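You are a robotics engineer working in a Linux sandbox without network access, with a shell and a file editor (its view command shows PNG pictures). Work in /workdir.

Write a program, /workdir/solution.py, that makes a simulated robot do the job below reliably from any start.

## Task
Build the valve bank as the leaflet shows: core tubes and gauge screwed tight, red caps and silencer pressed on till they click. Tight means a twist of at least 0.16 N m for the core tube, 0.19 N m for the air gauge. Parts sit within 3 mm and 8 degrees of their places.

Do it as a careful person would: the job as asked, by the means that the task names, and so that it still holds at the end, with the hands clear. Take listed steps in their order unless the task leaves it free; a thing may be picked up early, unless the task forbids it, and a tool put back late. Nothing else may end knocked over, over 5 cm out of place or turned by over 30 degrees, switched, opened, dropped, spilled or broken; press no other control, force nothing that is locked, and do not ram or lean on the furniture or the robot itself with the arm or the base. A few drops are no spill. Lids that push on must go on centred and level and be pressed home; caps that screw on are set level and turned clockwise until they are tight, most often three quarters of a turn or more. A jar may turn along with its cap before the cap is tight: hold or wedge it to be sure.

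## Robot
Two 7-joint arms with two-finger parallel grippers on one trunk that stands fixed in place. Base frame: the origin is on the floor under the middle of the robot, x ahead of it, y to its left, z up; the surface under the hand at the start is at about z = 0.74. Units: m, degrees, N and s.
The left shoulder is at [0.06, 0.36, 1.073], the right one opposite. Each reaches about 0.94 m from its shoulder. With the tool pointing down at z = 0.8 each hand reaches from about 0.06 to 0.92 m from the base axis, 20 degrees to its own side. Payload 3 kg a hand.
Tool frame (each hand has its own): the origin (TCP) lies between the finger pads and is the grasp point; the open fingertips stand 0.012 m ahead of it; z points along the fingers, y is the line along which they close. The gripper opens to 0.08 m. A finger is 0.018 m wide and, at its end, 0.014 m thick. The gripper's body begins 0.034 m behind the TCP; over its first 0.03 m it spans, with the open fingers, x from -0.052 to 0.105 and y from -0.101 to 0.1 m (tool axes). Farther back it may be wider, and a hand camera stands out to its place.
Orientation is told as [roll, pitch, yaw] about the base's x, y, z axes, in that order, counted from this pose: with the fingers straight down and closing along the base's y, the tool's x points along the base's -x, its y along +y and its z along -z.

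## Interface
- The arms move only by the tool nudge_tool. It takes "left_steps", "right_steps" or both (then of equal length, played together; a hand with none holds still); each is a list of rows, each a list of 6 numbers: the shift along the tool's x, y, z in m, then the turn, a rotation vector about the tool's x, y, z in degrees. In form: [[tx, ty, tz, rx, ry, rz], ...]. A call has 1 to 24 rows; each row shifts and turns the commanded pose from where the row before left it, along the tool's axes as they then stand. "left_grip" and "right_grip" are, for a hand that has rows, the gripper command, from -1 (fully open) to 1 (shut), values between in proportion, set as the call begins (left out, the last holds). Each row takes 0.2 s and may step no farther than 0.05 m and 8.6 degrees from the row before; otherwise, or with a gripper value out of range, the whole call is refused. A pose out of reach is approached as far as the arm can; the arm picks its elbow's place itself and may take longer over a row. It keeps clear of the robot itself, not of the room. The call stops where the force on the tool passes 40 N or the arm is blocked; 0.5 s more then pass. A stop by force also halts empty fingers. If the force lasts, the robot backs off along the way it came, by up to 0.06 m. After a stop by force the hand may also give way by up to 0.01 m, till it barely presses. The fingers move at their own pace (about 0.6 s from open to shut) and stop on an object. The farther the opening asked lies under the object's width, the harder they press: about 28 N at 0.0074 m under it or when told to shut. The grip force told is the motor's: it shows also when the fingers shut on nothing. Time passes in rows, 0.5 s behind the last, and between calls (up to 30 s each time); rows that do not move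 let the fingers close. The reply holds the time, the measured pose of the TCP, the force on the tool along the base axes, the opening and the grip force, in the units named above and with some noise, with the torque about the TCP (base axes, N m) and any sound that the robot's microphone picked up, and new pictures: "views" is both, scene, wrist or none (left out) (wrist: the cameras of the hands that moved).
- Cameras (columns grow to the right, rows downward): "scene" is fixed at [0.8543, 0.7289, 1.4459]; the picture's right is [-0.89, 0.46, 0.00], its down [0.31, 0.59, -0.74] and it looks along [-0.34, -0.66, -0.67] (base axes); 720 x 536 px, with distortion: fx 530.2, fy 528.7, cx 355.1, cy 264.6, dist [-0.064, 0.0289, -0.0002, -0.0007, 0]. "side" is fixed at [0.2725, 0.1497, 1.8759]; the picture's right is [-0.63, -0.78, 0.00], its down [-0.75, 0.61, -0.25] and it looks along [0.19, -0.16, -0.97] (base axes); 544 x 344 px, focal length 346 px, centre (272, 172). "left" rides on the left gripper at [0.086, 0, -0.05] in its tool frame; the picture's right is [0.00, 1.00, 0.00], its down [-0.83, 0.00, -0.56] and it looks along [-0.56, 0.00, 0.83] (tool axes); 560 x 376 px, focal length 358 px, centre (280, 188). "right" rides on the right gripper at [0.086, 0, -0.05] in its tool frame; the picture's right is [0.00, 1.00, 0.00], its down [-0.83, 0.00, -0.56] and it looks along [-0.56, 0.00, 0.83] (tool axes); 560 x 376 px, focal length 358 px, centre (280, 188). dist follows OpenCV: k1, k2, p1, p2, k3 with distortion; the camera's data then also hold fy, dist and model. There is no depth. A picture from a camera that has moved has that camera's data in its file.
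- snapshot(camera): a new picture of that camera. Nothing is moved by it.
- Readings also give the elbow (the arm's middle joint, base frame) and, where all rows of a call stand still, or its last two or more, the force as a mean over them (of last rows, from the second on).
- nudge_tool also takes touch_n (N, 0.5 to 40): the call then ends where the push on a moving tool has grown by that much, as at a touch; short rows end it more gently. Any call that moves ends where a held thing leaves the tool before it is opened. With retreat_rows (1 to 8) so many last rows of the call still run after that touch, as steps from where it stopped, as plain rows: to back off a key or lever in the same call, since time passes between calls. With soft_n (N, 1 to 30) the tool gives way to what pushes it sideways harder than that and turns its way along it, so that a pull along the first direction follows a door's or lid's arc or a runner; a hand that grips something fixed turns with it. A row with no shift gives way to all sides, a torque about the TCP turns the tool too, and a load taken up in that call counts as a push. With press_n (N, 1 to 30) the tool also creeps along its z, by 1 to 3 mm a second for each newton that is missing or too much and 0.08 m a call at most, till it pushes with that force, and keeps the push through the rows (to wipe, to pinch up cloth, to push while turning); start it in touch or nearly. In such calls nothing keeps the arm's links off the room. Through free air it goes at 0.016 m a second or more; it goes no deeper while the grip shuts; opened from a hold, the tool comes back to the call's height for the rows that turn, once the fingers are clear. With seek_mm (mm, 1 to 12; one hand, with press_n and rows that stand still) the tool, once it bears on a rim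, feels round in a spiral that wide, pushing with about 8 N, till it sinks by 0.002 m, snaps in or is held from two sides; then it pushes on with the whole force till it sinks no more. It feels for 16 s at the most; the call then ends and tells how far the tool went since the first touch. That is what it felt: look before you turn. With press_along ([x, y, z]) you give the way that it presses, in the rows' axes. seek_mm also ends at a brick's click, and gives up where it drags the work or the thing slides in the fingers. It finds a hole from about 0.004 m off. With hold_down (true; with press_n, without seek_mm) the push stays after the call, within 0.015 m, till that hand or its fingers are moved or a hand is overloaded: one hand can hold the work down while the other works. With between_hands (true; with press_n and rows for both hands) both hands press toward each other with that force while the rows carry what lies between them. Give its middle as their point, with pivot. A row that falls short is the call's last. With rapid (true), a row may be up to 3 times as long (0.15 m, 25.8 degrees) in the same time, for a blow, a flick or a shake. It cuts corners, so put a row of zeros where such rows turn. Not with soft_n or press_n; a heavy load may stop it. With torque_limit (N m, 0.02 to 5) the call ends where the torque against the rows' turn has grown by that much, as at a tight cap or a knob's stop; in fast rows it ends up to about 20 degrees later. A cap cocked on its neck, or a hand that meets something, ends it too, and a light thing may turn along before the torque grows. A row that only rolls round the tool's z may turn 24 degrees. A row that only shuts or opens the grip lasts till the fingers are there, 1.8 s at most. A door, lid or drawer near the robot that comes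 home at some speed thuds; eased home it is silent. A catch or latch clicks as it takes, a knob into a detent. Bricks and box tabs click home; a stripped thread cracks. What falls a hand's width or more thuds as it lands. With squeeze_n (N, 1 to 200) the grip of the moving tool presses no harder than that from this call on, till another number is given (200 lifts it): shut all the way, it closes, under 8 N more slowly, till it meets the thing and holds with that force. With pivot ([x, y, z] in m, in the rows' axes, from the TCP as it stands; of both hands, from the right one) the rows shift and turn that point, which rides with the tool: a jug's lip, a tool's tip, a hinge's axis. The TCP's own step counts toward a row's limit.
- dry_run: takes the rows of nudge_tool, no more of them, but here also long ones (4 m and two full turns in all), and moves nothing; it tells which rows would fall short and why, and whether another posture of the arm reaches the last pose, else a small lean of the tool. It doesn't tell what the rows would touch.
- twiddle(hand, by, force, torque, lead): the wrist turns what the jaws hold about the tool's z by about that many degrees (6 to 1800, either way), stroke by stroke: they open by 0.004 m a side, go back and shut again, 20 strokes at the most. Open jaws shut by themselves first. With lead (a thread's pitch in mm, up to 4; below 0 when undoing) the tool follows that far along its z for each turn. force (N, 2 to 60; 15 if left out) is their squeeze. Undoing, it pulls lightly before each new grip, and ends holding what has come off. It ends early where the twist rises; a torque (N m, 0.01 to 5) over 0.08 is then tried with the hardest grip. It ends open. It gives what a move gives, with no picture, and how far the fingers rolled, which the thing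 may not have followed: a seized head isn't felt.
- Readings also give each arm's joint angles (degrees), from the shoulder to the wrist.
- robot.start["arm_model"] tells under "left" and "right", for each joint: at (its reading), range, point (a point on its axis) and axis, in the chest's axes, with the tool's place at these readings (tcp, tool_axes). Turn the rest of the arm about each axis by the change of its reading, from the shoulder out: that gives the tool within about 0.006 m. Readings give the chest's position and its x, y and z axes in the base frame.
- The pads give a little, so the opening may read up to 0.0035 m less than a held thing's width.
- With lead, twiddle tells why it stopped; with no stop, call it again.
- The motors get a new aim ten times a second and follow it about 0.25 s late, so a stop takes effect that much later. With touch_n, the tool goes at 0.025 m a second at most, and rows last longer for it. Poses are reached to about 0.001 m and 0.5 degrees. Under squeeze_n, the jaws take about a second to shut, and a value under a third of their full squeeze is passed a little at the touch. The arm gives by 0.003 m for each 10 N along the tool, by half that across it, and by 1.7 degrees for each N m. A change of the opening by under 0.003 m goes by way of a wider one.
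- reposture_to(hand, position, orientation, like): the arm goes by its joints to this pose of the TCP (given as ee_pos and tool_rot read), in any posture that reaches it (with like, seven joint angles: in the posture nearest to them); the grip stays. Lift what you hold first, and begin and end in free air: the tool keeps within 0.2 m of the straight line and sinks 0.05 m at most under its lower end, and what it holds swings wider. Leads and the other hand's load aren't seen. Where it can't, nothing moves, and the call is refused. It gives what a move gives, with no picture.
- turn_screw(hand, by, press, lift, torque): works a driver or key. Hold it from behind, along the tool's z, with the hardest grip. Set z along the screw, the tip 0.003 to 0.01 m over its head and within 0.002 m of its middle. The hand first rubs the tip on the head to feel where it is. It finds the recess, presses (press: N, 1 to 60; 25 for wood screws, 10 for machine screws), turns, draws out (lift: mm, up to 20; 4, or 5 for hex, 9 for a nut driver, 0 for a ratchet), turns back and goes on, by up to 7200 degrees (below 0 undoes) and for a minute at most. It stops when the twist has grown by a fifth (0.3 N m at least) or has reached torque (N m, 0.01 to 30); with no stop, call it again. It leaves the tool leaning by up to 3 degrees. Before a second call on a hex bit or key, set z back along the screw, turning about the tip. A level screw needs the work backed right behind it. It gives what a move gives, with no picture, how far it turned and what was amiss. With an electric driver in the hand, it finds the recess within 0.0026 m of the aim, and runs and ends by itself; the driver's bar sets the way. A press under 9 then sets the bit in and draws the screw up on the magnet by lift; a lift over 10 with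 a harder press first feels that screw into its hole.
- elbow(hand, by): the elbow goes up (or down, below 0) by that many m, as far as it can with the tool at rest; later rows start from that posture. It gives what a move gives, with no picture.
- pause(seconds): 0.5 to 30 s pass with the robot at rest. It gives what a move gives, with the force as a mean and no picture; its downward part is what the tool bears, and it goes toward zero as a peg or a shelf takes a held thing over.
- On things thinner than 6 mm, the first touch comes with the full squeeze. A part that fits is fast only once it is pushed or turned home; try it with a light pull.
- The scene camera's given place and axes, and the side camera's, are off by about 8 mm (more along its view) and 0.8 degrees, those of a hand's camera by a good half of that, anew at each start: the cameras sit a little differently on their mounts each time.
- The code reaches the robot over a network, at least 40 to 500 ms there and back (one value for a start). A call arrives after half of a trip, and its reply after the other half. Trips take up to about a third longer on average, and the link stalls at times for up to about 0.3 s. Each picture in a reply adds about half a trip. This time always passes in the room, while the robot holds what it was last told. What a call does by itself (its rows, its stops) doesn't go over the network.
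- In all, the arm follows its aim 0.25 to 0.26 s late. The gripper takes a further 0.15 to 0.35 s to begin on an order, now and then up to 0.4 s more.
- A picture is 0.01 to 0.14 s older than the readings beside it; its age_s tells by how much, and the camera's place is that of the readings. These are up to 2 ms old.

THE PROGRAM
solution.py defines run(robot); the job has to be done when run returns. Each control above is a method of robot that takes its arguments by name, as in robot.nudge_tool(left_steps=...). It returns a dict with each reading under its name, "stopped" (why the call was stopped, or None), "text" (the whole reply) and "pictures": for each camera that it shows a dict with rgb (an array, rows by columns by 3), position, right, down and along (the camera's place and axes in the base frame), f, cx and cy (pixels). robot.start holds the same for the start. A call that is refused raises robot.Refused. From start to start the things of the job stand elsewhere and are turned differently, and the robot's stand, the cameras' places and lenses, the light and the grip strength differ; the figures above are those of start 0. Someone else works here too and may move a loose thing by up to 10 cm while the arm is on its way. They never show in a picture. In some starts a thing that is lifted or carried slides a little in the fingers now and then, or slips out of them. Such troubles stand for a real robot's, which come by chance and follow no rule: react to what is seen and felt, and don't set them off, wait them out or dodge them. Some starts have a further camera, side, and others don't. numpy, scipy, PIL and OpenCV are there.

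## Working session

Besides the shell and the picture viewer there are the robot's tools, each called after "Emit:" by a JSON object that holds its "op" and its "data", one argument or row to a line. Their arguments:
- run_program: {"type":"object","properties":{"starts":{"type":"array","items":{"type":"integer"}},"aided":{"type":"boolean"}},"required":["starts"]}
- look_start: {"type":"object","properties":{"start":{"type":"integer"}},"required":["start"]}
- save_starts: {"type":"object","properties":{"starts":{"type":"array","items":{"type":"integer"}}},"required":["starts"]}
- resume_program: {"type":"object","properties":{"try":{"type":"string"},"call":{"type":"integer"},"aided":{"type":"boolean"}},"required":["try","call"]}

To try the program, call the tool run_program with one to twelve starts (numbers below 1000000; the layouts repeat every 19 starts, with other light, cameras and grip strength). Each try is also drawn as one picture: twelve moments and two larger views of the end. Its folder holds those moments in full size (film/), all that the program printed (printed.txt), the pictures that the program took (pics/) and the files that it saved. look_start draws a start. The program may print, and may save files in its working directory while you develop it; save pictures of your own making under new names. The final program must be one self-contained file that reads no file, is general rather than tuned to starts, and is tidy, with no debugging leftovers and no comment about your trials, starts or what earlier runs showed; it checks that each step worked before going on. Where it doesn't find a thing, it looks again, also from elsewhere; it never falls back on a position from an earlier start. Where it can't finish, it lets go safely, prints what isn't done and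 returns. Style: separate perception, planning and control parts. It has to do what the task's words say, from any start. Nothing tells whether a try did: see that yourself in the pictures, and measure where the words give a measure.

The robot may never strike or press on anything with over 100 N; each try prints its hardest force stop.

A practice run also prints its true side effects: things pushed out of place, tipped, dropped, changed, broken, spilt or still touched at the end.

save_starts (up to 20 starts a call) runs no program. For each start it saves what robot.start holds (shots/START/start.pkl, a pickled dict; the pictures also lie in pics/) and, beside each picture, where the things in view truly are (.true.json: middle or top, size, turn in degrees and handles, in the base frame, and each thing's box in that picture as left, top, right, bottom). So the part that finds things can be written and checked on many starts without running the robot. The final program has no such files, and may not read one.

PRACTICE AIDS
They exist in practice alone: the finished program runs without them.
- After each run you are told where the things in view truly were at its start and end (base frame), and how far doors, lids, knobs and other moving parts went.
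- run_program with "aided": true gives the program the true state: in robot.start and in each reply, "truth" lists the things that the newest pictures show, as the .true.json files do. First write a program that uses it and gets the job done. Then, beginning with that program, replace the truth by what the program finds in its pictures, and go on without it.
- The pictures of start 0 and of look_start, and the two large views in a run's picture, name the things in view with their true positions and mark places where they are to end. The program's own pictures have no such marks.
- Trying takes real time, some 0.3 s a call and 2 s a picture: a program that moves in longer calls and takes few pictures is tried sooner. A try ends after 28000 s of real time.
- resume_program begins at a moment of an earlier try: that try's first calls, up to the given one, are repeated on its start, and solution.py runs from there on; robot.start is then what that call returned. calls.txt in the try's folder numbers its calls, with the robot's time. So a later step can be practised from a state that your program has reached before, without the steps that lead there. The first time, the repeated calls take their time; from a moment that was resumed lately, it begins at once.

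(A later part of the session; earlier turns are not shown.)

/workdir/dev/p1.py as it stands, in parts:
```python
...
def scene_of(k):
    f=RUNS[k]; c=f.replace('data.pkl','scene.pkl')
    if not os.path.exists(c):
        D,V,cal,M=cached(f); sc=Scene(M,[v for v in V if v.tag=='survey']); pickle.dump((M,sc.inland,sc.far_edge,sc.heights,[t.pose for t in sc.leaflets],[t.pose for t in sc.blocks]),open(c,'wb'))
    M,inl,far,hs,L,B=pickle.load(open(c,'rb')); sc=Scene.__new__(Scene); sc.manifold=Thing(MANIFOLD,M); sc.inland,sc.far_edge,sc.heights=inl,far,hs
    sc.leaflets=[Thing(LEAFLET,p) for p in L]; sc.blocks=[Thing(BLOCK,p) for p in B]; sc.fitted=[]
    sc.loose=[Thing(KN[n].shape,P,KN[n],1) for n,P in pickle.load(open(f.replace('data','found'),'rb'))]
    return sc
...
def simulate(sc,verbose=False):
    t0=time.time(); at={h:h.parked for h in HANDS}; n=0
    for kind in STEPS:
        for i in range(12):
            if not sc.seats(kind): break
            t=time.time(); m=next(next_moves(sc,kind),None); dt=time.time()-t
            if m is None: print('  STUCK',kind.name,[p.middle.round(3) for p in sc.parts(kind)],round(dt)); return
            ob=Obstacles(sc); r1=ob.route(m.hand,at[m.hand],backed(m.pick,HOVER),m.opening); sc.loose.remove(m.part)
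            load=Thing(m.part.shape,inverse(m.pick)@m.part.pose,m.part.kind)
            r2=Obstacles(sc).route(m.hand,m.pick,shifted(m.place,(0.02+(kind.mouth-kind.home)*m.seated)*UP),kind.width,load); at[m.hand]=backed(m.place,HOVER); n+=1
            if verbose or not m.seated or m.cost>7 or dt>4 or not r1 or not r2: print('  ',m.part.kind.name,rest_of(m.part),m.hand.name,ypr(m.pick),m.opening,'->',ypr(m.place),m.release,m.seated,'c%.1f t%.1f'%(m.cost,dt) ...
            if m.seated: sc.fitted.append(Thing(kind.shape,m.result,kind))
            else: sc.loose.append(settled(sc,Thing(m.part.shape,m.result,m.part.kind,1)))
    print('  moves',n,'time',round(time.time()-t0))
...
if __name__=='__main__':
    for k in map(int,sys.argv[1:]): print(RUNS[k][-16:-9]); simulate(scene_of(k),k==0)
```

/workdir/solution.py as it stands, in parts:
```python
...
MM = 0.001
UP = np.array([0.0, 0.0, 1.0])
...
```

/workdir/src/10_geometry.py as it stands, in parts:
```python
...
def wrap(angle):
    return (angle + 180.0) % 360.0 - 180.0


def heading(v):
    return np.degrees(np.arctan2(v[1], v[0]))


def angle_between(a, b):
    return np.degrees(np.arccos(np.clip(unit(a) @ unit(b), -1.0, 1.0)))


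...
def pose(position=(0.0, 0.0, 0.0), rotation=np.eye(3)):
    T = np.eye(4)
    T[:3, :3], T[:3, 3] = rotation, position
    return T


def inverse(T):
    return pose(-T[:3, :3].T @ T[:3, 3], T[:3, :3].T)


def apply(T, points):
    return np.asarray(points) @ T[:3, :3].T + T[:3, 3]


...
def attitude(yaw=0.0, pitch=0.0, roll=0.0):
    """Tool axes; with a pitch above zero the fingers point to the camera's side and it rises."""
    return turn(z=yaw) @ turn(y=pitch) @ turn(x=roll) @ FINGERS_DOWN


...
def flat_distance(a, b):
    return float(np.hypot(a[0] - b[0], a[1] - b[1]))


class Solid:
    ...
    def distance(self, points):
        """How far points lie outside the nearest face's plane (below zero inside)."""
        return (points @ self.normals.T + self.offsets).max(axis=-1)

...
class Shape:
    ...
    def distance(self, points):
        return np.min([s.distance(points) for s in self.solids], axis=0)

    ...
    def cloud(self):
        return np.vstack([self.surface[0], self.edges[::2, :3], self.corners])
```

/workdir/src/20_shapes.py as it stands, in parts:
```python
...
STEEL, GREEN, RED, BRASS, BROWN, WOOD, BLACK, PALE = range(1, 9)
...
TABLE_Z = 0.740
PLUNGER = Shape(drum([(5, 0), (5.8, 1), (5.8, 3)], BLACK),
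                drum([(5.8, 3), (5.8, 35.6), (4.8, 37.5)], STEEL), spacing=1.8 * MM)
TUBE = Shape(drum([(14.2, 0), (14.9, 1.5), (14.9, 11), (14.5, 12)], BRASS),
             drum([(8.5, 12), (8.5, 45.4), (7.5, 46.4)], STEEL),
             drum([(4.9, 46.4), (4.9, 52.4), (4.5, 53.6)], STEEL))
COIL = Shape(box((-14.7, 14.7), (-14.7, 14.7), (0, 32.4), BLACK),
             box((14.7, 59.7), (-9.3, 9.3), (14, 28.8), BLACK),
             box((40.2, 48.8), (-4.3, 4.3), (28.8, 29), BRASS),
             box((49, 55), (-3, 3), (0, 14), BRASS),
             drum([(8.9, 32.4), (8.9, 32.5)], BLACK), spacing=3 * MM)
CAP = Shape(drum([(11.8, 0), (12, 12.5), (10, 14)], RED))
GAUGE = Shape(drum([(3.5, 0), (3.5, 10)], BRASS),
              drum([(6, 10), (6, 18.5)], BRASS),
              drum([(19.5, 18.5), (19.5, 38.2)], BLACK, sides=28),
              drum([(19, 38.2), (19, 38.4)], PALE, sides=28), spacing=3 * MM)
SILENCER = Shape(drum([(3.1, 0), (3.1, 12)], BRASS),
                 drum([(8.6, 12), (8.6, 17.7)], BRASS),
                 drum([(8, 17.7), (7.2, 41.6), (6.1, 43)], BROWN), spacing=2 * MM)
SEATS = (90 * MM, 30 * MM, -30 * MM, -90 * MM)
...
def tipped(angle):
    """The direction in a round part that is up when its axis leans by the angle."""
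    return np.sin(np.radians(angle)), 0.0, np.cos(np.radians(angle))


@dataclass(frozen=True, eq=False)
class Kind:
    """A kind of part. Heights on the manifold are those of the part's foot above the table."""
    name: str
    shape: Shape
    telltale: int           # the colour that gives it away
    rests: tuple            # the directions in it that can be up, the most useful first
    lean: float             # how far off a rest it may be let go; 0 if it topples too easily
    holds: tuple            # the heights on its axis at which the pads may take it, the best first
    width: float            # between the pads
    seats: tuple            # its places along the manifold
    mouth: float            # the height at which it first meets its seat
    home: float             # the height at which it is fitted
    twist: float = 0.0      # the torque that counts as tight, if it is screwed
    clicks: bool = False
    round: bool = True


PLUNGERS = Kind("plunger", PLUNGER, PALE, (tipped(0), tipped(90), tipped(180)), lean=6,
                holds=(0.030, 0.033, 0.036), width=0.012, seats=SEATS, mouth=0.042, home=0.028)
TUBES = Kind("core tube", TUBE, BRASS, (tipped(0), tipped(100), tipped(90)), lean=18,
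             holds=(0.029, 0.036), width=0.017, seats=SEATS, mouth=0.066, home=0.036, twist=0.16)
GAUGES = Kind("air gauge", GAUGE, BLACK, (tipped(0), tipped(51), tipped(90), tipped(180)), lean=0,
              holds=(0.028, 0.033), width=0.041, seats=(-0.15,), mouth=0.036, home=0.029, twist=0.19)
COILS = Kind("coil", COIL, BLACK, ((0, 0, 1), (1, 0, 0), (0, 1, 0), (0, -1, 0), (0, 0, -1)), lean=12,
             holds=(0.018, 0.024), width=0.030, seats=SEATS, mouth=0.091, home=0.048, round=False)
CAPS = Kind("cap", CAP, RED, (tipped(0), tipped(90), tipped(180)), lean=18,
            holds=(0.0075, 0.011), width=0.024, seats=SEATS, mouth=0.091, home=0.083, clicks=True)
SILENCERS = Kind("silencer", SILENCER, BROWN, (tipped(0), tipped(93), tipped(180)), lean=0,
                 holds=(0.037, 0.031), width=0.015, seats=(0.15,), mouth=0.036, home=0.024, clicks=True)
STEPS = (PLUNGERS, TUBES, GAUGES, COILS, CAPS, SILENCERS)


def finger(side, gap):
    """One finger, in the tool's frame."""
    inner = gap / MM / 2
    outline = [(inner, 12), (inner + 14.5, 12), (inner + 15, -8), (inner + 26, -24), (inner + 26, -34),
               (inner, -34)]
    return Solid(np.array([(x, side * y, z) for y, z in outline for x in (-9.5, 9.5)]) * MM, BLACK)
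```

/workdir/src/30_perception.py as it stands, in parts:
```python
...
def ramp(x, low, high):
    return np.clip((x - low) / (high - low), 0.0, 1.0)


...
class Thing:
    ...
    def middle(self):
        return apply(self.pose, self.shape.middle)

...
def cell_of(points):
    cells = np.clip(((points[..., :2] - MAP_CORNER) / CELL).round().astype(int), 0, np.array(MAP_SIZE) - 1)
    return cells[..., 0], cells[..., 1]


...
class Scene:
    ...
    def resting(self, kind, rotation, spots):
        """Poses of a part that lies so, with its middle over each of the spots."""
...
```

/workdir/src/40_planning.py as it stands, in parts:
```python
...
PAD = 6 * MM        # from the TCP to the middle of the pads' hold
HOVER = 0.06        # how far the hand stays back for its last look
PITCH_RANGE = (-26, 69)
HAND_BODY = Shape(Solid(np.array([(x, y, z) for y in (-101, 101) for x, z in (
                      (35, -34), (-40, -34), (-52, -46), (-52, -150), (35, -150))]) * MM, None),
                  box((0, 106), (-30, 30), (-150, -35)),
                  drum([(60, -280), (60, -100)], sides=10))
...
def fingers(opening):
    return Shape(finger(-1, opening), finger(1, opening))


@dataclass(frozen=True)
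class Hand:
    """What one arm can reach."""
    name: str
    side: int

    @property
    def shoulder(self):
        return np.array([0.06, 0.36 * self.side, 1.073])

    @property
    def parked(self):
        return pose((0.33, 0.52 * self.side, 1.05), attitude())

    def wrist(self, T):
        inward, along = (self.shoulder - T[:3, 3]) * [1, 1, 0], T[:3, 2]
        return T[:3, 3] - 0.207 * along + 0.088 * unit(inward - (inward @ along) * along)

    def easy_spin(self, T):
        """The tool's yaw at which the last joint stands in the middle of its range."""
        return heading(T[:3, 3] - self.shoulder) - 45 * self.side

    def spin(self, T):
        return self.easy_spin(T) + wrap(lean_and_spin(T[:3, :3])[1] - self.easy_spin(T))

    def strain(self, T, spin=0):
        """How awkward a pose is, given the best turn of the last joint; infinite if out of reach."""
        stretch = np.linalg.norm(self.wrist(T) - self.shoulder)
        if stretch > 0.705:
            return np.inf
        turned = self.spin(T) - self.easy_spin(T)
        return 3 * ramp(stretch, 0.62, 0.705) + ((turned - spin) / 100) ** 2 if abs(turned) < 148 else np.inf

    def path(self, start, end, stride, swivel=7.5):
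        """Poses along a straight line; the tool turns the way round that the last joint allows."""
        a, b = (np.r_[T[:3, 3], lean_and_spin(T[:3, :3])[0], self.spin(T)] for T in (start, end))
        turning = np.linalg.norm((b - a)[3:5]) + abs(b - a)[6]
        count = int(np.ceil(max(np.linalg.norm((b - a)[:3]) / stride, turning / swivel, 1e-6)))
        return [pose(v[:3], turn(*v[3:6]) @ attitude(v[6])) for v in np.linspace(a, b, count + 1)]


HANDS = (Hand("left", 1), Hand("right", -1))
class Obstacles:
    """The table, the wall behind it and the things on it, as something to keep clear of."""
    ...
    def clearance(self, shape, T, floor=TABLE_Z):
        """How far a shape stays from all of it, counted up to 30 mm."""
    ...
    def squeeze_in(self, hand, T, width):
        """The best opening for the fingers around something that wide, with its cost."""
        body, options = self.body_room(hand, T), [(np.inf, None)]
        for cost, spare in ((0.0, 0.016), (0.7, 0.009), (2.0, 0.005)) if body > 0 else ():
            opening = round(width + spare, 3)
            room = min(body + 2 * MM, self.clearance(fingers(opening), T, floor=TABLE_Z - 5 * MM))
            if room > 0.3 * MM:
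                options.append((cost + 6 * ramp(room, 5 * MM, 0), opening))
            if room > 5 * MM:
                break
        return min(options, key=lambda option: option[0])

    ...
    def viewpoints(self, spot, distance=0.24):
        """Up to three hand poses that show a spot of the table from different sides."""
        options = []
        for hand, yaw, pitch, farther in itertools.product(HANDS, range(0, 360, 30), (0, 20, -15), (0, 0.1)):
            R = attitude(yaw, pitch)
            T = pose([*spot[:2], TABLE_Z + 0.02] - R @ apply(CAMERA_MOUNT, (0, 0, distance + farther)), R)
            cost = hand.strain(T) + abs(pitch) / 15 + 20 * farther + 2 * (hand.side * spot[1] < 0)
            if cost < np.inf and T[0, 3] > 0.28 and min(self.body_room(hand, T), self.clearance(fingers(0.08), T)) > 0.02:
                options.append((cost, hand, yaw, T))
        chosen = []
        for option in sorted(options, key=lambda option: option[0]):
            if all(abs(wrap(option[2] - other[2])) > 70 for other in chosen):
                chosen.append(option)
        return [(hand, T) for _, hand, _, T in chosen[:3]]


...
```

```bash
cd /workdir; python - <<'E'
p='src/20_shapes.py'; s=open(p).read()
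a=s.index('@dataclass(frozen=True, eq=False)\nclass Kind'); b=s.index('def finger')
s=s[:a]+'''@dataclass(frozen=True)
class Grip:
    """Where the pads take a part: a point and a width in millimetres, and the axis along which they close.

    Without an axis they close across a round part. The cost says how much a grip is disliked."""
    point: tuple
    width: float
    axis: int = None
    cost: float = 0.0


def across(width, *heights):
    return tuple(Grip((0, 0, z), width, cost=rank) for rank, z in enumerate(heights))


def endwise(length):
    return Grip((0, 0, length / 2), length, axis=2, cost=3),


@dataclass(frozen=True, eq=False)
class Kind:
    """A kind of part. Heights on the manifold are those of the part's foot above the table."""
    name: str
    shape: Shape
    telltale: int           # the colour that gives it away
    rests: tuple            # the directions in it that can be up, the most useful first
    lean: float             # how far off upright it may be let go; 0 if it topples too easily
    grips: tuple
    seats: tuple            # its places along the manifold
    mouth: float            # the height at which it first meets its seat
    home: float             # the height at which it is fitted
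    twist: float = 0.0      # the torque that counts as tight, if it is screwed
    clicks: bool = False
    round: bool = True


PLUNGERS = Kind("plunger", PLUNGER, PALE, (tipped(0), tipped(90), tipped(180)), lean=6,
                grips=across(12, 30, 33, 36) + endwise(38), seats=SEATS, mouth=0.042, home=0.028)
TUBES = Kind("core tube", TUBE, BRASS, (tipped(0), tipped(100), tipped(90)), lean=18,
             grips=across(17, 29, 36) + endwise(55), seats=SEATS, mouth=0.066, home=0.036, twist=0.16)
GAUGES = Kind("air gauge", GAUGE, BLACK, (tipped(0), tipped(51), tipped(90), tipped(180)), lean=0,
              grips=across(41, 28, 33) + endwise(39), seats=(-0.15,), mouth=0.036, home=0.029, twist=0.19)
COILS = Kind("coil", COIL, BLACK, ((0, 0, 1), (1, 0, 0), (0, 1, 0), (0, -1, 0), (0, 0, -1)), lean=12,
             grips=(*(Grip((0, 0, z), 30, axis=1, cost=rank) for rank, z in enumerate((19, 25, 30))),
                    Grip((22.5, 0, 23), 75, axis=0, cost=6), *endwise(33)),
             seats=SEATS, mouth=0.091, home=0.048, round=False)
CAPS = Kind("cap", CAP, RED, (tipped(0), tipped(90), tipped(180)), lean=18,
            grips=across(24, 7.5, 11) + endwise(14), seats=SEATS, mouth=0.091, home=0.083, clicks=True)
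SILENCERS = Kind("silencer", SILENCER, BROWN, (tipped(0), tipped(93), tipped(180)), lean=0,
                 grips=across(15, 37, 31) + endwise(44), seats=(0.15,), mouth=0.036, home=0.024, clicks=True)
STEPS = (PLUNGERS, TUBES, GAUGES, COILS, CAPS, SILENCERS)


'''+s[b:]
open(p,'w').write(s)

p='src/40_planning.py'; s=open(p).read()
s=s.replace('''            opening = round(width + spare, 3)
''','''            opening = min(round(width + spare, 3), WIDEST)
''').replace("PITCH_RANGE = (-26, 69)\n","WIDEST = 0.08\nPITCHES = (0, -15, -22, -25, 15, 25, 35, 45, 50)\nPITCH_RANGE = (-26, 69)\n").replace("fingers(0.08)","fingers(WIDEST)")
a=s.index('@dataclass\nclass Move')
s=s[:a]+'''@dataclass
class Move:
    """One hand takes a part at pick and lets go at place, where it is seated or on the table."""
    hand: Hand
    part: Thing
    width: float
    pick: np.ndarray
    opening: float
    place: np.ndarray
    release: float
    seated: bool
    cost: float

    def __post_init__(self):
        self.result = self.place @ inverse(self.pick) @ self.part.pose


def rest_of(part):
    """The number, in its kind's list, of the rest that a part is nearest to."""
    up = part.pose[2, :3]
    if part.kind.round:
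        up = np.array([np.hypot(up[0], up[1]), 0, up[2]])
    return int(np.argmax(np.array(part.kind.rests) @ up))


def pitches_for(kind, held, up, pitch):
    """The tool's pitches at which a part, taken at a pitch, has the given side up."""
    if not kind.round:
        x, y, z = held[:3, :3] @ up
        return {round(np.degrees(np.arctan2(x, -z)), 3)} if abs(y) < 0.2 else set()
    tilt = angle_between(up, UP)
    if abs(held[1, 2]) > 0.5:
        return {pitch} if abs(tilt - 90) < 15 else set()
    return {round(wrap(np.degrees(np.arctan2(held[0, 2], -held[2, 2])) + side * tilt), 3) for side in (-1, 1)}


class Planner:
    """Finds the next move for a part: onto its seat, or to the table so that it gets there later."""

    def __init__(self, scene, part):
        self.scene, self.part, self.kind = scene, part, part.kind
        self.obstacles = Obstacles(scene, without=part)

    @cached_property
    def free_spots(self):
        """Open places of the table, those between the arms first."""
        grid = np.array(list(itertools.product(np.arange(0.37, 0.72, 0.02), np.arange(-0.44, 0.45, 0.02), [TABLE_Z])))
        grid = grid[self.scene.inland[cell_of(grid)] > 0.05]
        room = KDTree(self.obstacles.points[:, :2]).query(grid[:, :2])[0]
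        cost = abs(grid[:, 1]) + 0.5 * abs(grid[:, 0] - 0.43) + 3 * np.maximum(0.09 - room, 0)
        spots = []
        for k in cost.argsort():
            if room[k] > 0.055 and all(flat_distance(grid[k], spot) > 0.07 for spot in spots):
                spots.append(grid[k])
        return spots[:10]

    def grasps(self, part, pitches):
        """Cost, hand, pitch, width and tool pose of the ways to close the fingers on a part."""
        foot, axis = part.cloud[:, 2].min(), part.pose[:3, 2]
        for grip in self.kind.grips:
            closing = np.cross(UP, axis) if grip.axis is None else part.pose[:3, grip.axis]
            if abs(closing[2]) > 0.3:
                continue
            standing = grip.axis is None and abs(axis[2]) > 0.99
            yaws = range(0, 360, 10) if standing else [heading(closing) - 90, heading(closing) + 90]
            point = apply(part.pose, np.array(grip.point) * MM)
            if axis[2] < -0.99 and grip.axis is None:
                point = part.middle
            for hand, yaw, pitch in itertools.product(HANDS, yaws, pitches):
                R = attitude(yaw, pitch)
                strain = hand.strain(pose(point - PAD * R[:, 2], R))
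                for aside in (0, 4 * MM, -4 * MM) if strain < np.inf else ():
                    position = point - R @ (aside, 0, PAD)
                    tips = position[2] + 12 * MM * R[2, 2] - 9.5 * MM * abs(R[2, 0])
                    T = pose(position + max(foot + 1.5 * MM - tips, 0) * UP, R)
                    yield strain + grip.cost + 3 * bool(aside) + abs(pitch) / 12, hand, pitch, grip.width * MM, T

    def placings(self, hand, held, pitch, seat, up):
        """Cost, tool pose and part's pose of the ways to put down a part that was taken at a pitch."""
        kind, options = self.kind, []
        if HAND_BODY.distance(apply(held, kind.shape.corners)).min() < 2 * MM:
            return options
        for exact in pitches_for(kind, held, up, pitch):
            lean = 0 if seat is not None or abs(exact - pitch) < 30 else kind.lean if up[2] > 0.99 else 18
            for short in {0, lean / 2, lean}:
                tilt = exact - np.sign(exact - pitch) * short
                yaws = range(0, 360, 30 if seat is None else 15) if PITCH_RANGE[0] < tilt < PITCH_RANGE[1] else []
                if yaws and seat is not None and not kind.round:
                    yaws = [heading(seat[:, 0]) - heading(attitude(0, tilt) @ held[:3, 0])]
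                for yaw, (rank, spot) in itertools.product(yaws, enumerate(self.free_spots if seat is None else [seat])):
                    R = attitude(yaw, tilt) @ held[:3, :3]
                    result = self.scene.resting(kind, R, spot[None])[0] if seat is None else pose(seat[:3, 3], R)
                    place = result @ inverse(held)
                    wound_back = 130 if seat is not None and kind.twist and tilt == 0 else 0
                    cost = hand.strain(place, wound_back) + 0.4 * rank + short / 3 + abs(tilt) / 30
                    options.append((cost, place, result))
        return sorted(options, key=lambda option: option[0])

    def best_placing(self, hand, width, placings, useful):
        best = (np.inf, None, None)
        for cost, place, result in itertools.takewhile(lambda placing: placing[0] < best[0], placings):
            crowding, release = self.obstacles.squeeze_in(hand, place, width)
            if cost + crowding < best[0] and useful(result):
                best = (cost + crowding, place, release)
        return best if best[0] < np.inf else None

    def moves(self, part, seat=None, up=UP, pitches=PITCHES, useful=lambda result: True):
        """The moves that put a part on a seat, or else on the table with a side up, the cheapest first."""
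        order, placed = itertools.count(), {}
        urgency = 6 * ramp(abs(apply(inverse(self.scene.manifold.pose), part.middle)[0]), 0.17, 0.1)
        queue = [(cost - urgency, next(order), grasp) for cost, *grasp in self.grasps(part, pitches)]
        heapq.heapify(queue)
        while queue:
            cost, _, entry = heapq.heappop(queue)
            if isinstance(entry, Move):
                yield entry
                continue
            hand, pitch, width, pick = entry
            held = inverse(pick) @ part.pose
            key = (hand, *(held[:3, 2:] if self.kind.round else held).round(4).flat)
            crowding, opening = self.obstacles.squeeze_in(hand, pick, width) if placed.get(key, True) else (0, None)
            if opening and key not in placed:
                placings = self.placings(hand, held, pitch, seat, np.array(up, float))
                placed[key] = self.best_placing(hand, width, placings, useful)
            if opening and placed[key]:
                price, place, release = placed[key]
                move = Move(hand, part, width, pick, opening, place, release, seat is not None, cost + crowding + price)
                heapq.heappush(queue, (move.cost, next(order), move))

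    def straight(self, part, seat):
        """Moves onto the seat with the fingers straight down."""
        return self.moves(part, seat, pitches=[0] if rest_of(part) == 0 else [])

    def slanted(self, part, seat):
        """Series of other moves that bring a part on: to a better rest, or onto its seat if it can't stand."""
        if not self.kind.lean:
            yield self.moves(part, seat)
        for up in self.kind.rests[0 if self.kind.lean else 2:rest_of(part)]:
            yield self.moves(part, up=up)

    def shifts(self, seat=None):
        """Moves that keep the part's rest and bring it to an open place, from where it can get on."""
        known = {}

        def useful(result):
            key = tuple((result[:3, 2:] if self.kind.round else result).round(2).flat)
            if key not in known and seat is not None:
                there = replace(self.part, pose=result)
                known[key] = any(itertools.chain(self.straight(there, seat), *self.slanted(there, seat)))
            return known.get(key, True)

        return self.moves(self.part, up=self.kind.rests[rest_of(self.part)], useful=useful)


def next_moves(scene, kind):
    """The moves worth trying for the next part of a kind, the best first."""
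    def best_of(*series):
        return itertools.islice(heapq.merge(*series, key=attrgetter("cost")), 16)

    parts = sorted(scene.parts(kind), key=lambda part: -part.middle[1])
    pairs = [(Planner(scene, part), seat) for part, seat in zip(parts, scene.seats(kind))]
    yield from best_of(*(planner.straight(planner.part, seat) for planner, seat in pairs))
    for planner, seat in pairs:
        for series in planner.slanted(planner.part, seat):
            yield from best_of(series)
    for planner, seat in pairs:
        yield from best_of(planner.shifts(seat))
        yield from best_of(planner.moves(planner.part, seat))
    for part in parts:
        for neighbour in sorted(scene.loose, key=part.clearance):
            if neighbour is not part and part.clearance(neighbour) < 0.05:
                yield from best_of(Planner(scene, neighbour).shifts())
'''
open(p,'w').write(s)
s=open('dev/p1.py').read()
s=s.replace("kind.width,load","m.width,load").replace("m.cost>7 or dt>4","m.cost>5 or dt>4 or m.width>0.05 or m.opening-m.width<0.012").replace("simulate(scene_of(k),k==0)","simulate(scene_of(k))")
open('dev/p1.py','w').write(s)
E
(python dev/p1.py 0 1 2 3 > /tmp/a.txt 2>&1 & python dev/p1.py 4 5 6 7 8 > /tmp/b.txt 2>&1; wait); cat /tmp/a.txt /tmp/b.txt | sed 's/np.float64//g; s/(3, ([0-9.]*))//g'
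```

```text
start19
  moves 18 time 12
start21
  moves 18 time 12
start24
   plunger 0 left 0.496 0.197 0.776 y-80 p0 0.028 -> 0.568 0.070 0.804 y-75 p0 0.028 True c-6.0 t4.3  
   plunger 0 right 0.441 -0.138 0.776 y80 p0 0.028 -> 0.568 -0.050 0.804 y75 p0 0.028 True c-3.6 t4.4  
  moves 18 time 22
start27
   plunger 0 right 0.484 0.110 0.776 y90 p0 0.028 -> 0.568 0.110 0.804 y90 p0 0.028 True c-6.0 t4.9  
   plunger 0 left 0.456 0.057 0.776 y-80 p0 0.028 -> 0.568 0.050 0.804 y-75 p0 0.028 True c-5.0 t5.3  
   plunger 0 left 0.688 0.281 0.776 y-50 p0 0.028 -> 0.568 0.170 0.804 y-60 p0 0.028 True c-4.3 t4.8  
   plunger 0 right 0.608 -0.040 0.790 y60 p0 0.028 -> 0.568 -0.010 0.810 y75 p0 0.028 True c-0.4 t4.4  
   cap 0 right 0.716 0.028 0.753 y160 p0 0.04 -> 0.568 0.054 0.836 y90 p0 0.04 True c6.3 t0.8  
  moves 18 time 29
start29
   plunger 0 right 0.874 -0.233 0.776 y20 p-15 0.028 -> 0.429 -0.001 0.776 y60 p-15 0.028 False c4.7 t1.4  
   plunger 0 right 0.855 -0.404 0.776 y10 p-15 0.028 -> 0.429 -0.001 0.776 y60 p-15 0.028 False c3.7 t1.1  
   air gauge 2 right 0.437 -0.108 0.765 y-9 p-25 0.057 -> 0.669 -0.125 0.805 y-75 p65 0.057 True c8.0 t4.2  
  STUCK coil [array([ 0.792, -0.004,  0.756])] 3
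start32
   plunger 1 left 0.721 0.391 0.754 y-85 p0 0.028 -> 0.430 -0.011 0.753 y-90 p0 0.028 False c-5.7 t4.6  
   plunger 1 right 0.430 -0.013 0.756 y90 p-22 0.028 -> 0.425 0.008 0.773 y120 p65 0.028 False c5.1 t5.0  
  moves 20 time 18
start34
   plunger 0 left 0.705 0.153 0.776 y-70 p0 0.028 -> 0.568 0.020 0.804 y-75 p0 0.028 True c-2.8 t4.1  
  moves 18 time 20
start36
   core tube 0 left 0.891 0.398 0.775 y-10 p-22 0.033 -> 0.410 0.002 0.775 y-90 p-22 0.033 False c5.1 t1.0  
   core tube 0 right 0.892 -0.344 0.775 y10 p-15 0.033 -> 0.410 -0.002 0.775 y90 p-15 0.033 False c4.9 t1.1  
   coil 0 right 0.814 -0.026 0.766 y-172 p15 0.046 -> 0.410 -0.025 0.766 y90 p15 0.046 False c4.8 t1.7  
   cap 0 right 0.843 -0.152 0.756 y30 p-15 0.04 -> 0.430 -0.002 0.756 y90 p-15 0.04 False c4.3 t1.0  
  moves 22 time 15
start37
   core tube 0 right 0.892 -0.396 0.775 y10 p-22 0.033 -> 0.430 -0.002 0.775 y90 p-22 0.033 False c5.1 t0.8  
   coil 0 left 0.703 -0.080 0.769 y172 p0 0.08 -> 0.591 -0.090 0.817 y-90 p0 0.08 True c6.9 t0.1  
   cap 2 right 0.834 -0.490 0.756 y0 p-22 0.04 -> 0.426 0.007 0.758 y120 p50 0.04 False c10.7 t4.7  
   cap 1 right 0.431 -0.002 0.759 y120 p-22 0.04 -> 0.427 0.005 0.755 y120 p50 0.04 False c15.0 t3.8  
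  moves 21 time 17
```

```bash
cd /workdir; ls; ls src dev; wc src/*.py
```

```text
dev
pics
runs
shots
solution.py
src
start0
view
dev:
ba1.py
ba2.py
base.py
c1.py
cal0.npy
colstat.py
data.py
dims.py
dims2.py
e1.py
e2.py
e3.py
e4.py
e5.py
geo.py
lib.py
mont.py
o1.py
o2.py
p1.py
pr.sh
t1.py
t2.py
t3.py
t4.py
t5.py
t6.py
t7.py
t8.py
t9.py
truth.pkl
x1.py
xlib.py

src:
10_geometry.py
20_shapes.py
30_perception.py
40_planning.py
50_control.py
  188   853  6903 src/10_geometry.py
  108   740  5560 src/20_shapes.py
  569  3428 29115 src/30_perception.py
  302  1886 15111 src/40_planning.py
   88   345  3328 src/50_control.py
 1255  7252 60017 total
```

```bash
cd /workdir; cat src/10_geometry.py src/20_shapes.py
```

```text
"""Builds the valve bank of the leaflet with two arms and their hand cameras.

The file has five sections: geometry, the shapes of the things, perception, planning, and control
with the job itself. Lengths are in metres, angles in degrees, poses are 4 x 4 matrices.
"""
import heapq
import itertools
from dataclasses import dataclass, field, replace
from functools import cache, cached_property
from operator import attrgetter

import cv2
import numpy as np
from scipy.optimize import least_squares
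from scipy.spatial import ConvexHull, KDTree
from scipy.spatial.transform import Rotation

# ======================================================================================
# Geometry
# ======================================================================================

MM = 0.001
UP = np.array([0.0, 0.0, 1.0])
FINGERS_DOWN = np.diag([-1.0, 1.0, -1.0])


def unit(v):
    return v / np.maximum(np.linalg.norm(v, axis=-1, keepdims=True), 1e-12)


def wrap(angle):
    return (angle + 180.0) % 360.0 - 180.0


def heading(v):
    return np.degrees(np.arctan2(v[1], v[0]))


def angle_between(a, b):
    return np.degrees(np.arccos(np.clip(unit(a) @ unit(b), -1.0, 1.0)))


def turn(x=0.0, y=0.0, z=0.0):
    """Rotation matrix of a rotation vector in degrees."""
    return cv2.Rodrigues(np.radians([x, y, z]))[0]


def swing(a, b):
    """The least rotation that takes direction a to direction b."""
    axis = np.cross(a, b)
    if np.linalg.norm(axis) < 1e-9:
        axis = np.cross(a, [0.3, 0.5, 0.8])
    return turn(*unit(axis) * angle_between(a, b))


def pose(position=(0.0, 0.0, 0.0), rotation=np.eye(3)):
    T = np.eye(4)
    T[:3, :3], T[:3, 3] = rotation, position
    return T


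def inverse(T):
    return pose(-T[:3, :3].T @ T[:3, 3], T[:3, :3].T)


def apply(T, points):
    return np.asarray(points) @ T[:3, :3].T + T[:3, 3]


def shifted(T, offset):
    return pose(T[:3, 3] + offset, T[:3, :3])


def at_height(T, z):
    return shifted(T, (z - T[2, 3]) * UP)


def backed(T, distance):
    """A tool pose drawn back along the fingers."""
    return shifted(T, -distance * T[:3, 2])


def attitude(yaw=0.0, pitch=0.0, roll=0.0):
    """Tool axes; with a pitch above zero the fingers point to the camera's side and it rises."""
    return turn(z=yaw) @ turn(y=pitch) @ turn(x=roll) @ FINGERS_DOWN


def lean_and_spin(R):
    """Splits tool axes into a lean from the vertical (rotation vector) and a turn about it."""
    lean = swing(-UP, R[:, 2])
    return Rotation.from_matrix(lean).as_rotvec(degrees=True), heading(-(lean.T @ R)[:, 0])


def flat_distance(a, b):
    return float(np.hypot(a[0] - b[0], a[1] - b[1]))


class Solid:
    """A convex body of one colour."""

    def __init__(self, corners, colour):
        hull = ConvexHull(corners)
        self.hull, self.colour = hull, colour
        self.corners = hull.points[hull.vertices]
        planes = hull.equations[np.unique(hull.equations.round(6), axis=0, return_index=True)[1]]
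        self.normals, self.offsets = planes[:, :3], planes[:, 3]

    def distance(self, points):
        """How far points lie outside the nearest face's plane (below zero inside)."""
        return (points @ self.normals.T + self.offsets).max(axis=-1)

    def hides(self, points, eye):
        """Which of the points are behind this body, seen from the eye."""
        start = points @ self.normals.T + self.offsets + 0.3 * MM
        end = self.normals @ eye + self.offsets + 0.3 * MM
        share = start / np.where(start == end, 1e-12, start - end)
        enter = np.where(start > 0, np.where(end > 0, 2.0, share), 0.0).max(axis=1)
        leave = np.where((start <= 0) & (end > 0), share, 1.0).min(axis=1)
        return enter < leave

    def surface(self, spacing):
        """Evenly strewn surface points with their normals."""
        a, b, c = (self.hull.points[self.hull.simplices[:, k]] for k in range(3))
        area = np.cumsum(np.linalg.norm(np.cross(b - a, c - a), axis=1) / 2)
        count = max(1, round(area[-1] / spacing ** 2))
        face = np.searchsorted(area, (np.arange(count) + 0.5) * area[-1] / count)
        s, t = ((np.arange(count)[:, None] * [0.7548777, 0.5698403] + 0.5) % 1).T[:, :, None]
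        s = np.sqrt(s)
        return (1 - s) * a[face] + s * (1 - t) * b[face] + s * t * c[face], self.hull.equations[face, :3]

    def edges(self, spacing):
        """Rows of point, direction, the two faces' normals and length, along all edges."""
        rows, hull = [], self.hull
        for i, k in itertools.product(range(len(hull.simplices)), range(3)):
            j = hull.neighbors[i, k]
            n1, n2 = hull.equations[[i, j], :3]
            if i < j and n1 @ n2 < 0.9999:
                a, b = hull.points[np.delete(hull.simplices[i], k)]
                length = np.linalg.norm(b - a)
                count = max(1, round(length / spacing))
                rows += [[*a + (b - a) * (m + 0.5) / count, *unit(b - a), *n1, *n2, length / count]
                         for m in range(count)]
        return np.array(rows)


def box(x, y, z, colour=None):
    """A box from its three ranges in millimetres."""
    return Solid(np.array(list(itertools.product(x, y, z))) * MM, colour)


def drum(profile, colour=None, at=(0, 0), sides=20):
    """A body of revolution about z from (radius, height) pairs in millimetres."""
    angles = np.arange(sides) * 2 * np.pi / sides
    rings = [(at[0] + r * np.cos(a), at[1] + r * np.sin(a), z) for r, z in profile for a in angles]
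    return Solid(np.array(rings) * MM, colour)


class Shape:
    """A rigid thing made of solids, sampled for comparing with pictures and for clearance."""

    def __init__(self, *solids, spacing=2.5 * MM):
        self.solids, self.spacing = solids, spacing
        self.corners = np.vstack([s.corners for s in solids])
        self.middle = (self.corners.min(axis=0) + self.corners.max(axis=0)) / 2
        self.radius = np.linalg.norm(self.corners - self.middle, axis=1).max()

    def distance(self, points):
        return np.min([s.distance(points) for s in self.solids], axis=0)

    def hides(self, points, eye):
        return np.any([s.hides(points, eye) for s in self.solids], axis=0)

    @cached_property
    def surface(self):
        """Points, normals and colours of the outer surface."""
        samples = [s.surface(self.spacing) for s in self.solids]
        points, normals = (np.vstack(column) for column in zip(*samples))
        colours = np.concatenate([[s.colour or 0] * len(p) for s, (p, _) in zip(self.solids, samples)])
        outer = self.distance(points + 0.1 * MM * normals) > 0
        return points[outer], normals[outer], colours[outer]

    @cached_property
    def edges(self):
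        return np.vstack([s.edges(self.spacing) for s in self.solids])

    @cached_property
    def cloud(self):
        return np.vstack([self.surface[0], self.edges[::2, :3], self.corners])


# ======================================================================================
# The things
# ======================================================================================

STEEL, GREEN, RED, BRASS, BROWN, WOOD, BLACK, PALE = range(1, 9)
DULL = (BRASS, BROWN, BLACK, PALE)
SHADES = {STEEL: DULL, BRASS: DULL, BROWN: DULL, RED: (RED, BRASS, BROWN, BLACK), None: (RED, *DULL),
          WOOD: (BRASS, BROWN, BLACK), BLACK: DULL, PALE: (BLACK, PALE)}
TABLE_Z = 0.740

PLUNGER = Shape(drum([(5, 0), (5.8, 1), (5.8, 3)], BLACK),
                drum([(5.8, 3), (5.8, 35.6), (4.8, 37.5)], STEEL), spacing=1.8 * MM)
TUBE = Shape(drum([(14.2, 0), (14.9, 1.5), (14.9, 11), (14.5, 12)], BRASS),
             drum([(8.5, 12), (8.5, 45.4), (7.5, 46.4)], STEEL),
             drum([(4.9, 46.4), (4.9, 52.4), (4.5, 53.6)], STEEL))
COIL = Shape(box((-14.7, 14.7), (-14.7, 14.7), (0, 32.4), BLACK),
             box((14.7, 59.7), (-9.3, 9.3), (14, 28.8), BLACK),
             box((40.2, 48.8), (-4.3, 4.3), (28.8, 29), BRASS),
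             box((49, 55), (-3, 3), (0, 14), BRASS),
             drum([(8.9, 32.4), (8.9, 32.5)], BLACK), spacing=3 * MM)
CAP = Shape(drum([(11.8, 0), (12, 12.5), (10, 14)], RED))
GAUGE = Shape(drum([(3.5, 0), (3.5, 10)], BRASS),
              drum([(6, 10), (6, 18.5)], BRASS),
              drum([(19.5, 18.5), (19.5, 38.2)], BLACK, sides=28),
              drum([(19, 38.2), (19, 38.4)], PALE, sides=28), spacing=3 * MM)
SILENCER = Shape(drum([(3.1, 0), (3.1, 12)], BRASS),
                 drum([(8.6, 12), (8.6, 17.7)], BRASS),
                 drum([(8, 17.7), (7.2, 41.6), (6.1, 43)], BROWN), spacing=2 * MM)

SEATS = (90 * MM, 30 * MM, -30 * MM, -90 * MM)
COLLAR_Z = 38.3 * MM
MANIFOLD = Shape(box((-40, 70), (-195, 195), (0, 8), PALE),
                 box((-38, -32), (-180, 180), (8, 8.1), BRASS),
                 box((-25, 25), (-172, 172), (8, 36), PALE),
                 box((42, 62), (-115, 115), (8, 60), PALE),
                 *(drum([(9.25, 36), (9.25, 42)], BRASS, (0, y / MM)) for y in SEATS),
                 *(box((-35, -25), (y / MM - 6, y / MM + 6), (15, 27)) for y in SEATS), spacing=4 * MM)
BLOCK = Shape(box((-25, 25), (-80, 80), (0, 22), WOOD), spacing=4 * MM)
LEAFLET = Shape(Solid(np.array([(x, y, z) for x, z in ((0, 0), (152, 252), (157, 252), (200, 0))
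                                for y in (-210, 210)]) * MM, None), spacing=10 * MM)


def tipped(angle):
    """The direction in a round part that is up when its axis leans by the angle."""
    return np.sin(np.radians(angle)), 0.0, np.cos(np.radians(angle))


@dataclass(frozen=True)
class Grip:
    """Where the pads take a part: a point and a width in millimetres, and the axis along which they close.

    Without an axis they close across a round part. The cost says how much a grip is disliked."""
    point: tuple
    width: float
    axis: int = None
    cost: float = 0.0


def across(width, *heights):
    return tuple(Grip((0, 0, z), width, cost=rank) for rank, z in enumerate(heights))


def endwise(length):
    return Grip((0, 0, length / 2), length, axis=2, cost=3),


@dataclass(frozen=True, eq=False)
class Kind:
    """A kind of part. Heights on the manifold are those of the part's foot above the table."""
    name: str
    shape: Shape
    telltale: int           # the colour that gives it away
    rests: tuple            # the directions in it that can be up, the most useful first
    lean: float             # how far off upright it may be let go; 0 if it topples too easily
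    grips: tuple
    seats: tuple            # its places along the manifold
    mouth: float            # the height at which it first meets its seat
    home: float             # the height at which it is fitted
    twist: float = 0.0      # the torque that counts as tight, if it is screwed
    clicks: bool = False
    round: bool = True


PLUNGERS = Kind("plunger", PLUNGER, PALE, (tipped(0), tipped(90), tipped(180)), lean=6,
                grips=across(12, 30, 33, 36) + endwise(38), seats=SEATS, mouth=0.042, home=0.028)
TUBES = Kind("core tube", TUBE, BRASS, (tipped(0), tipped(100), tipped(90)), lean=18,
             grips=across(17, 29, 36) + endwise(55), seats=SEATS, mouth=0.066, home=0.036, twist=0.16)
GAUGES = Kind("air gauge", GAUGE, BLACK, (tipped(0), tipped(51), tipped(90), tipped(180)), lean=0,
              grips=across(41, 28, 33) + endwise(39), seats=(-0.15,), mouth=0.036, home=0.029, twist=0.19)
COILS = Kind("coil", COIL, BLACK, ((0, 0, 1), (1, 0, 0), (0, 1, 0), (0, -1, 0), (0, 0, -1)), lean=12,
             grips=(*(Grip((0, 0, z), 30, axis=1, cost=rank) for rank, z in enumerate((19, 25, 30))),
                    Grip((22.5, 0, 23), 75, axis=0, cost=6), *endwise(33)),
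             seats=SEATS, mouth=0.091, home=0.048, round=False)
CAPS = Kind("cap", CAP, RED, (tipped(0), tipped(90), tipped(180)), lean=18,
            grips=across(24, 7.5, 11) + endwise(14), seats=SEATS, mouth=0.091, home=0.083, clicks=True)
SILENCERS = Kind("silencer", SILENCER, BROWN, (tipped(0), tipped(93), tipped(180)), lean=0,
                 grips=across(15, 37, 31) + endwise(44), seats=(0.15,), mouth=0.036, home=0.024, clicks=True)
STEPS = (PLUNGERS, TUBES, GAUGES, COILS, CAPS, SILENCERS)


def finger(side, gap):
    """One finger, in the tool's frame."""
    inner = gap / MM / 2
    outline = [(inner, 12), (inner + 14.5, 12), (inner + 15, -8), (inner + 26, -24), (inner + 26, -34),
               (inner, -34)]
    return Solid(np.array([(x, side * y, z) for y, z in outline for x in (-9.5, 9.5)]) * MM, BLACK)
```

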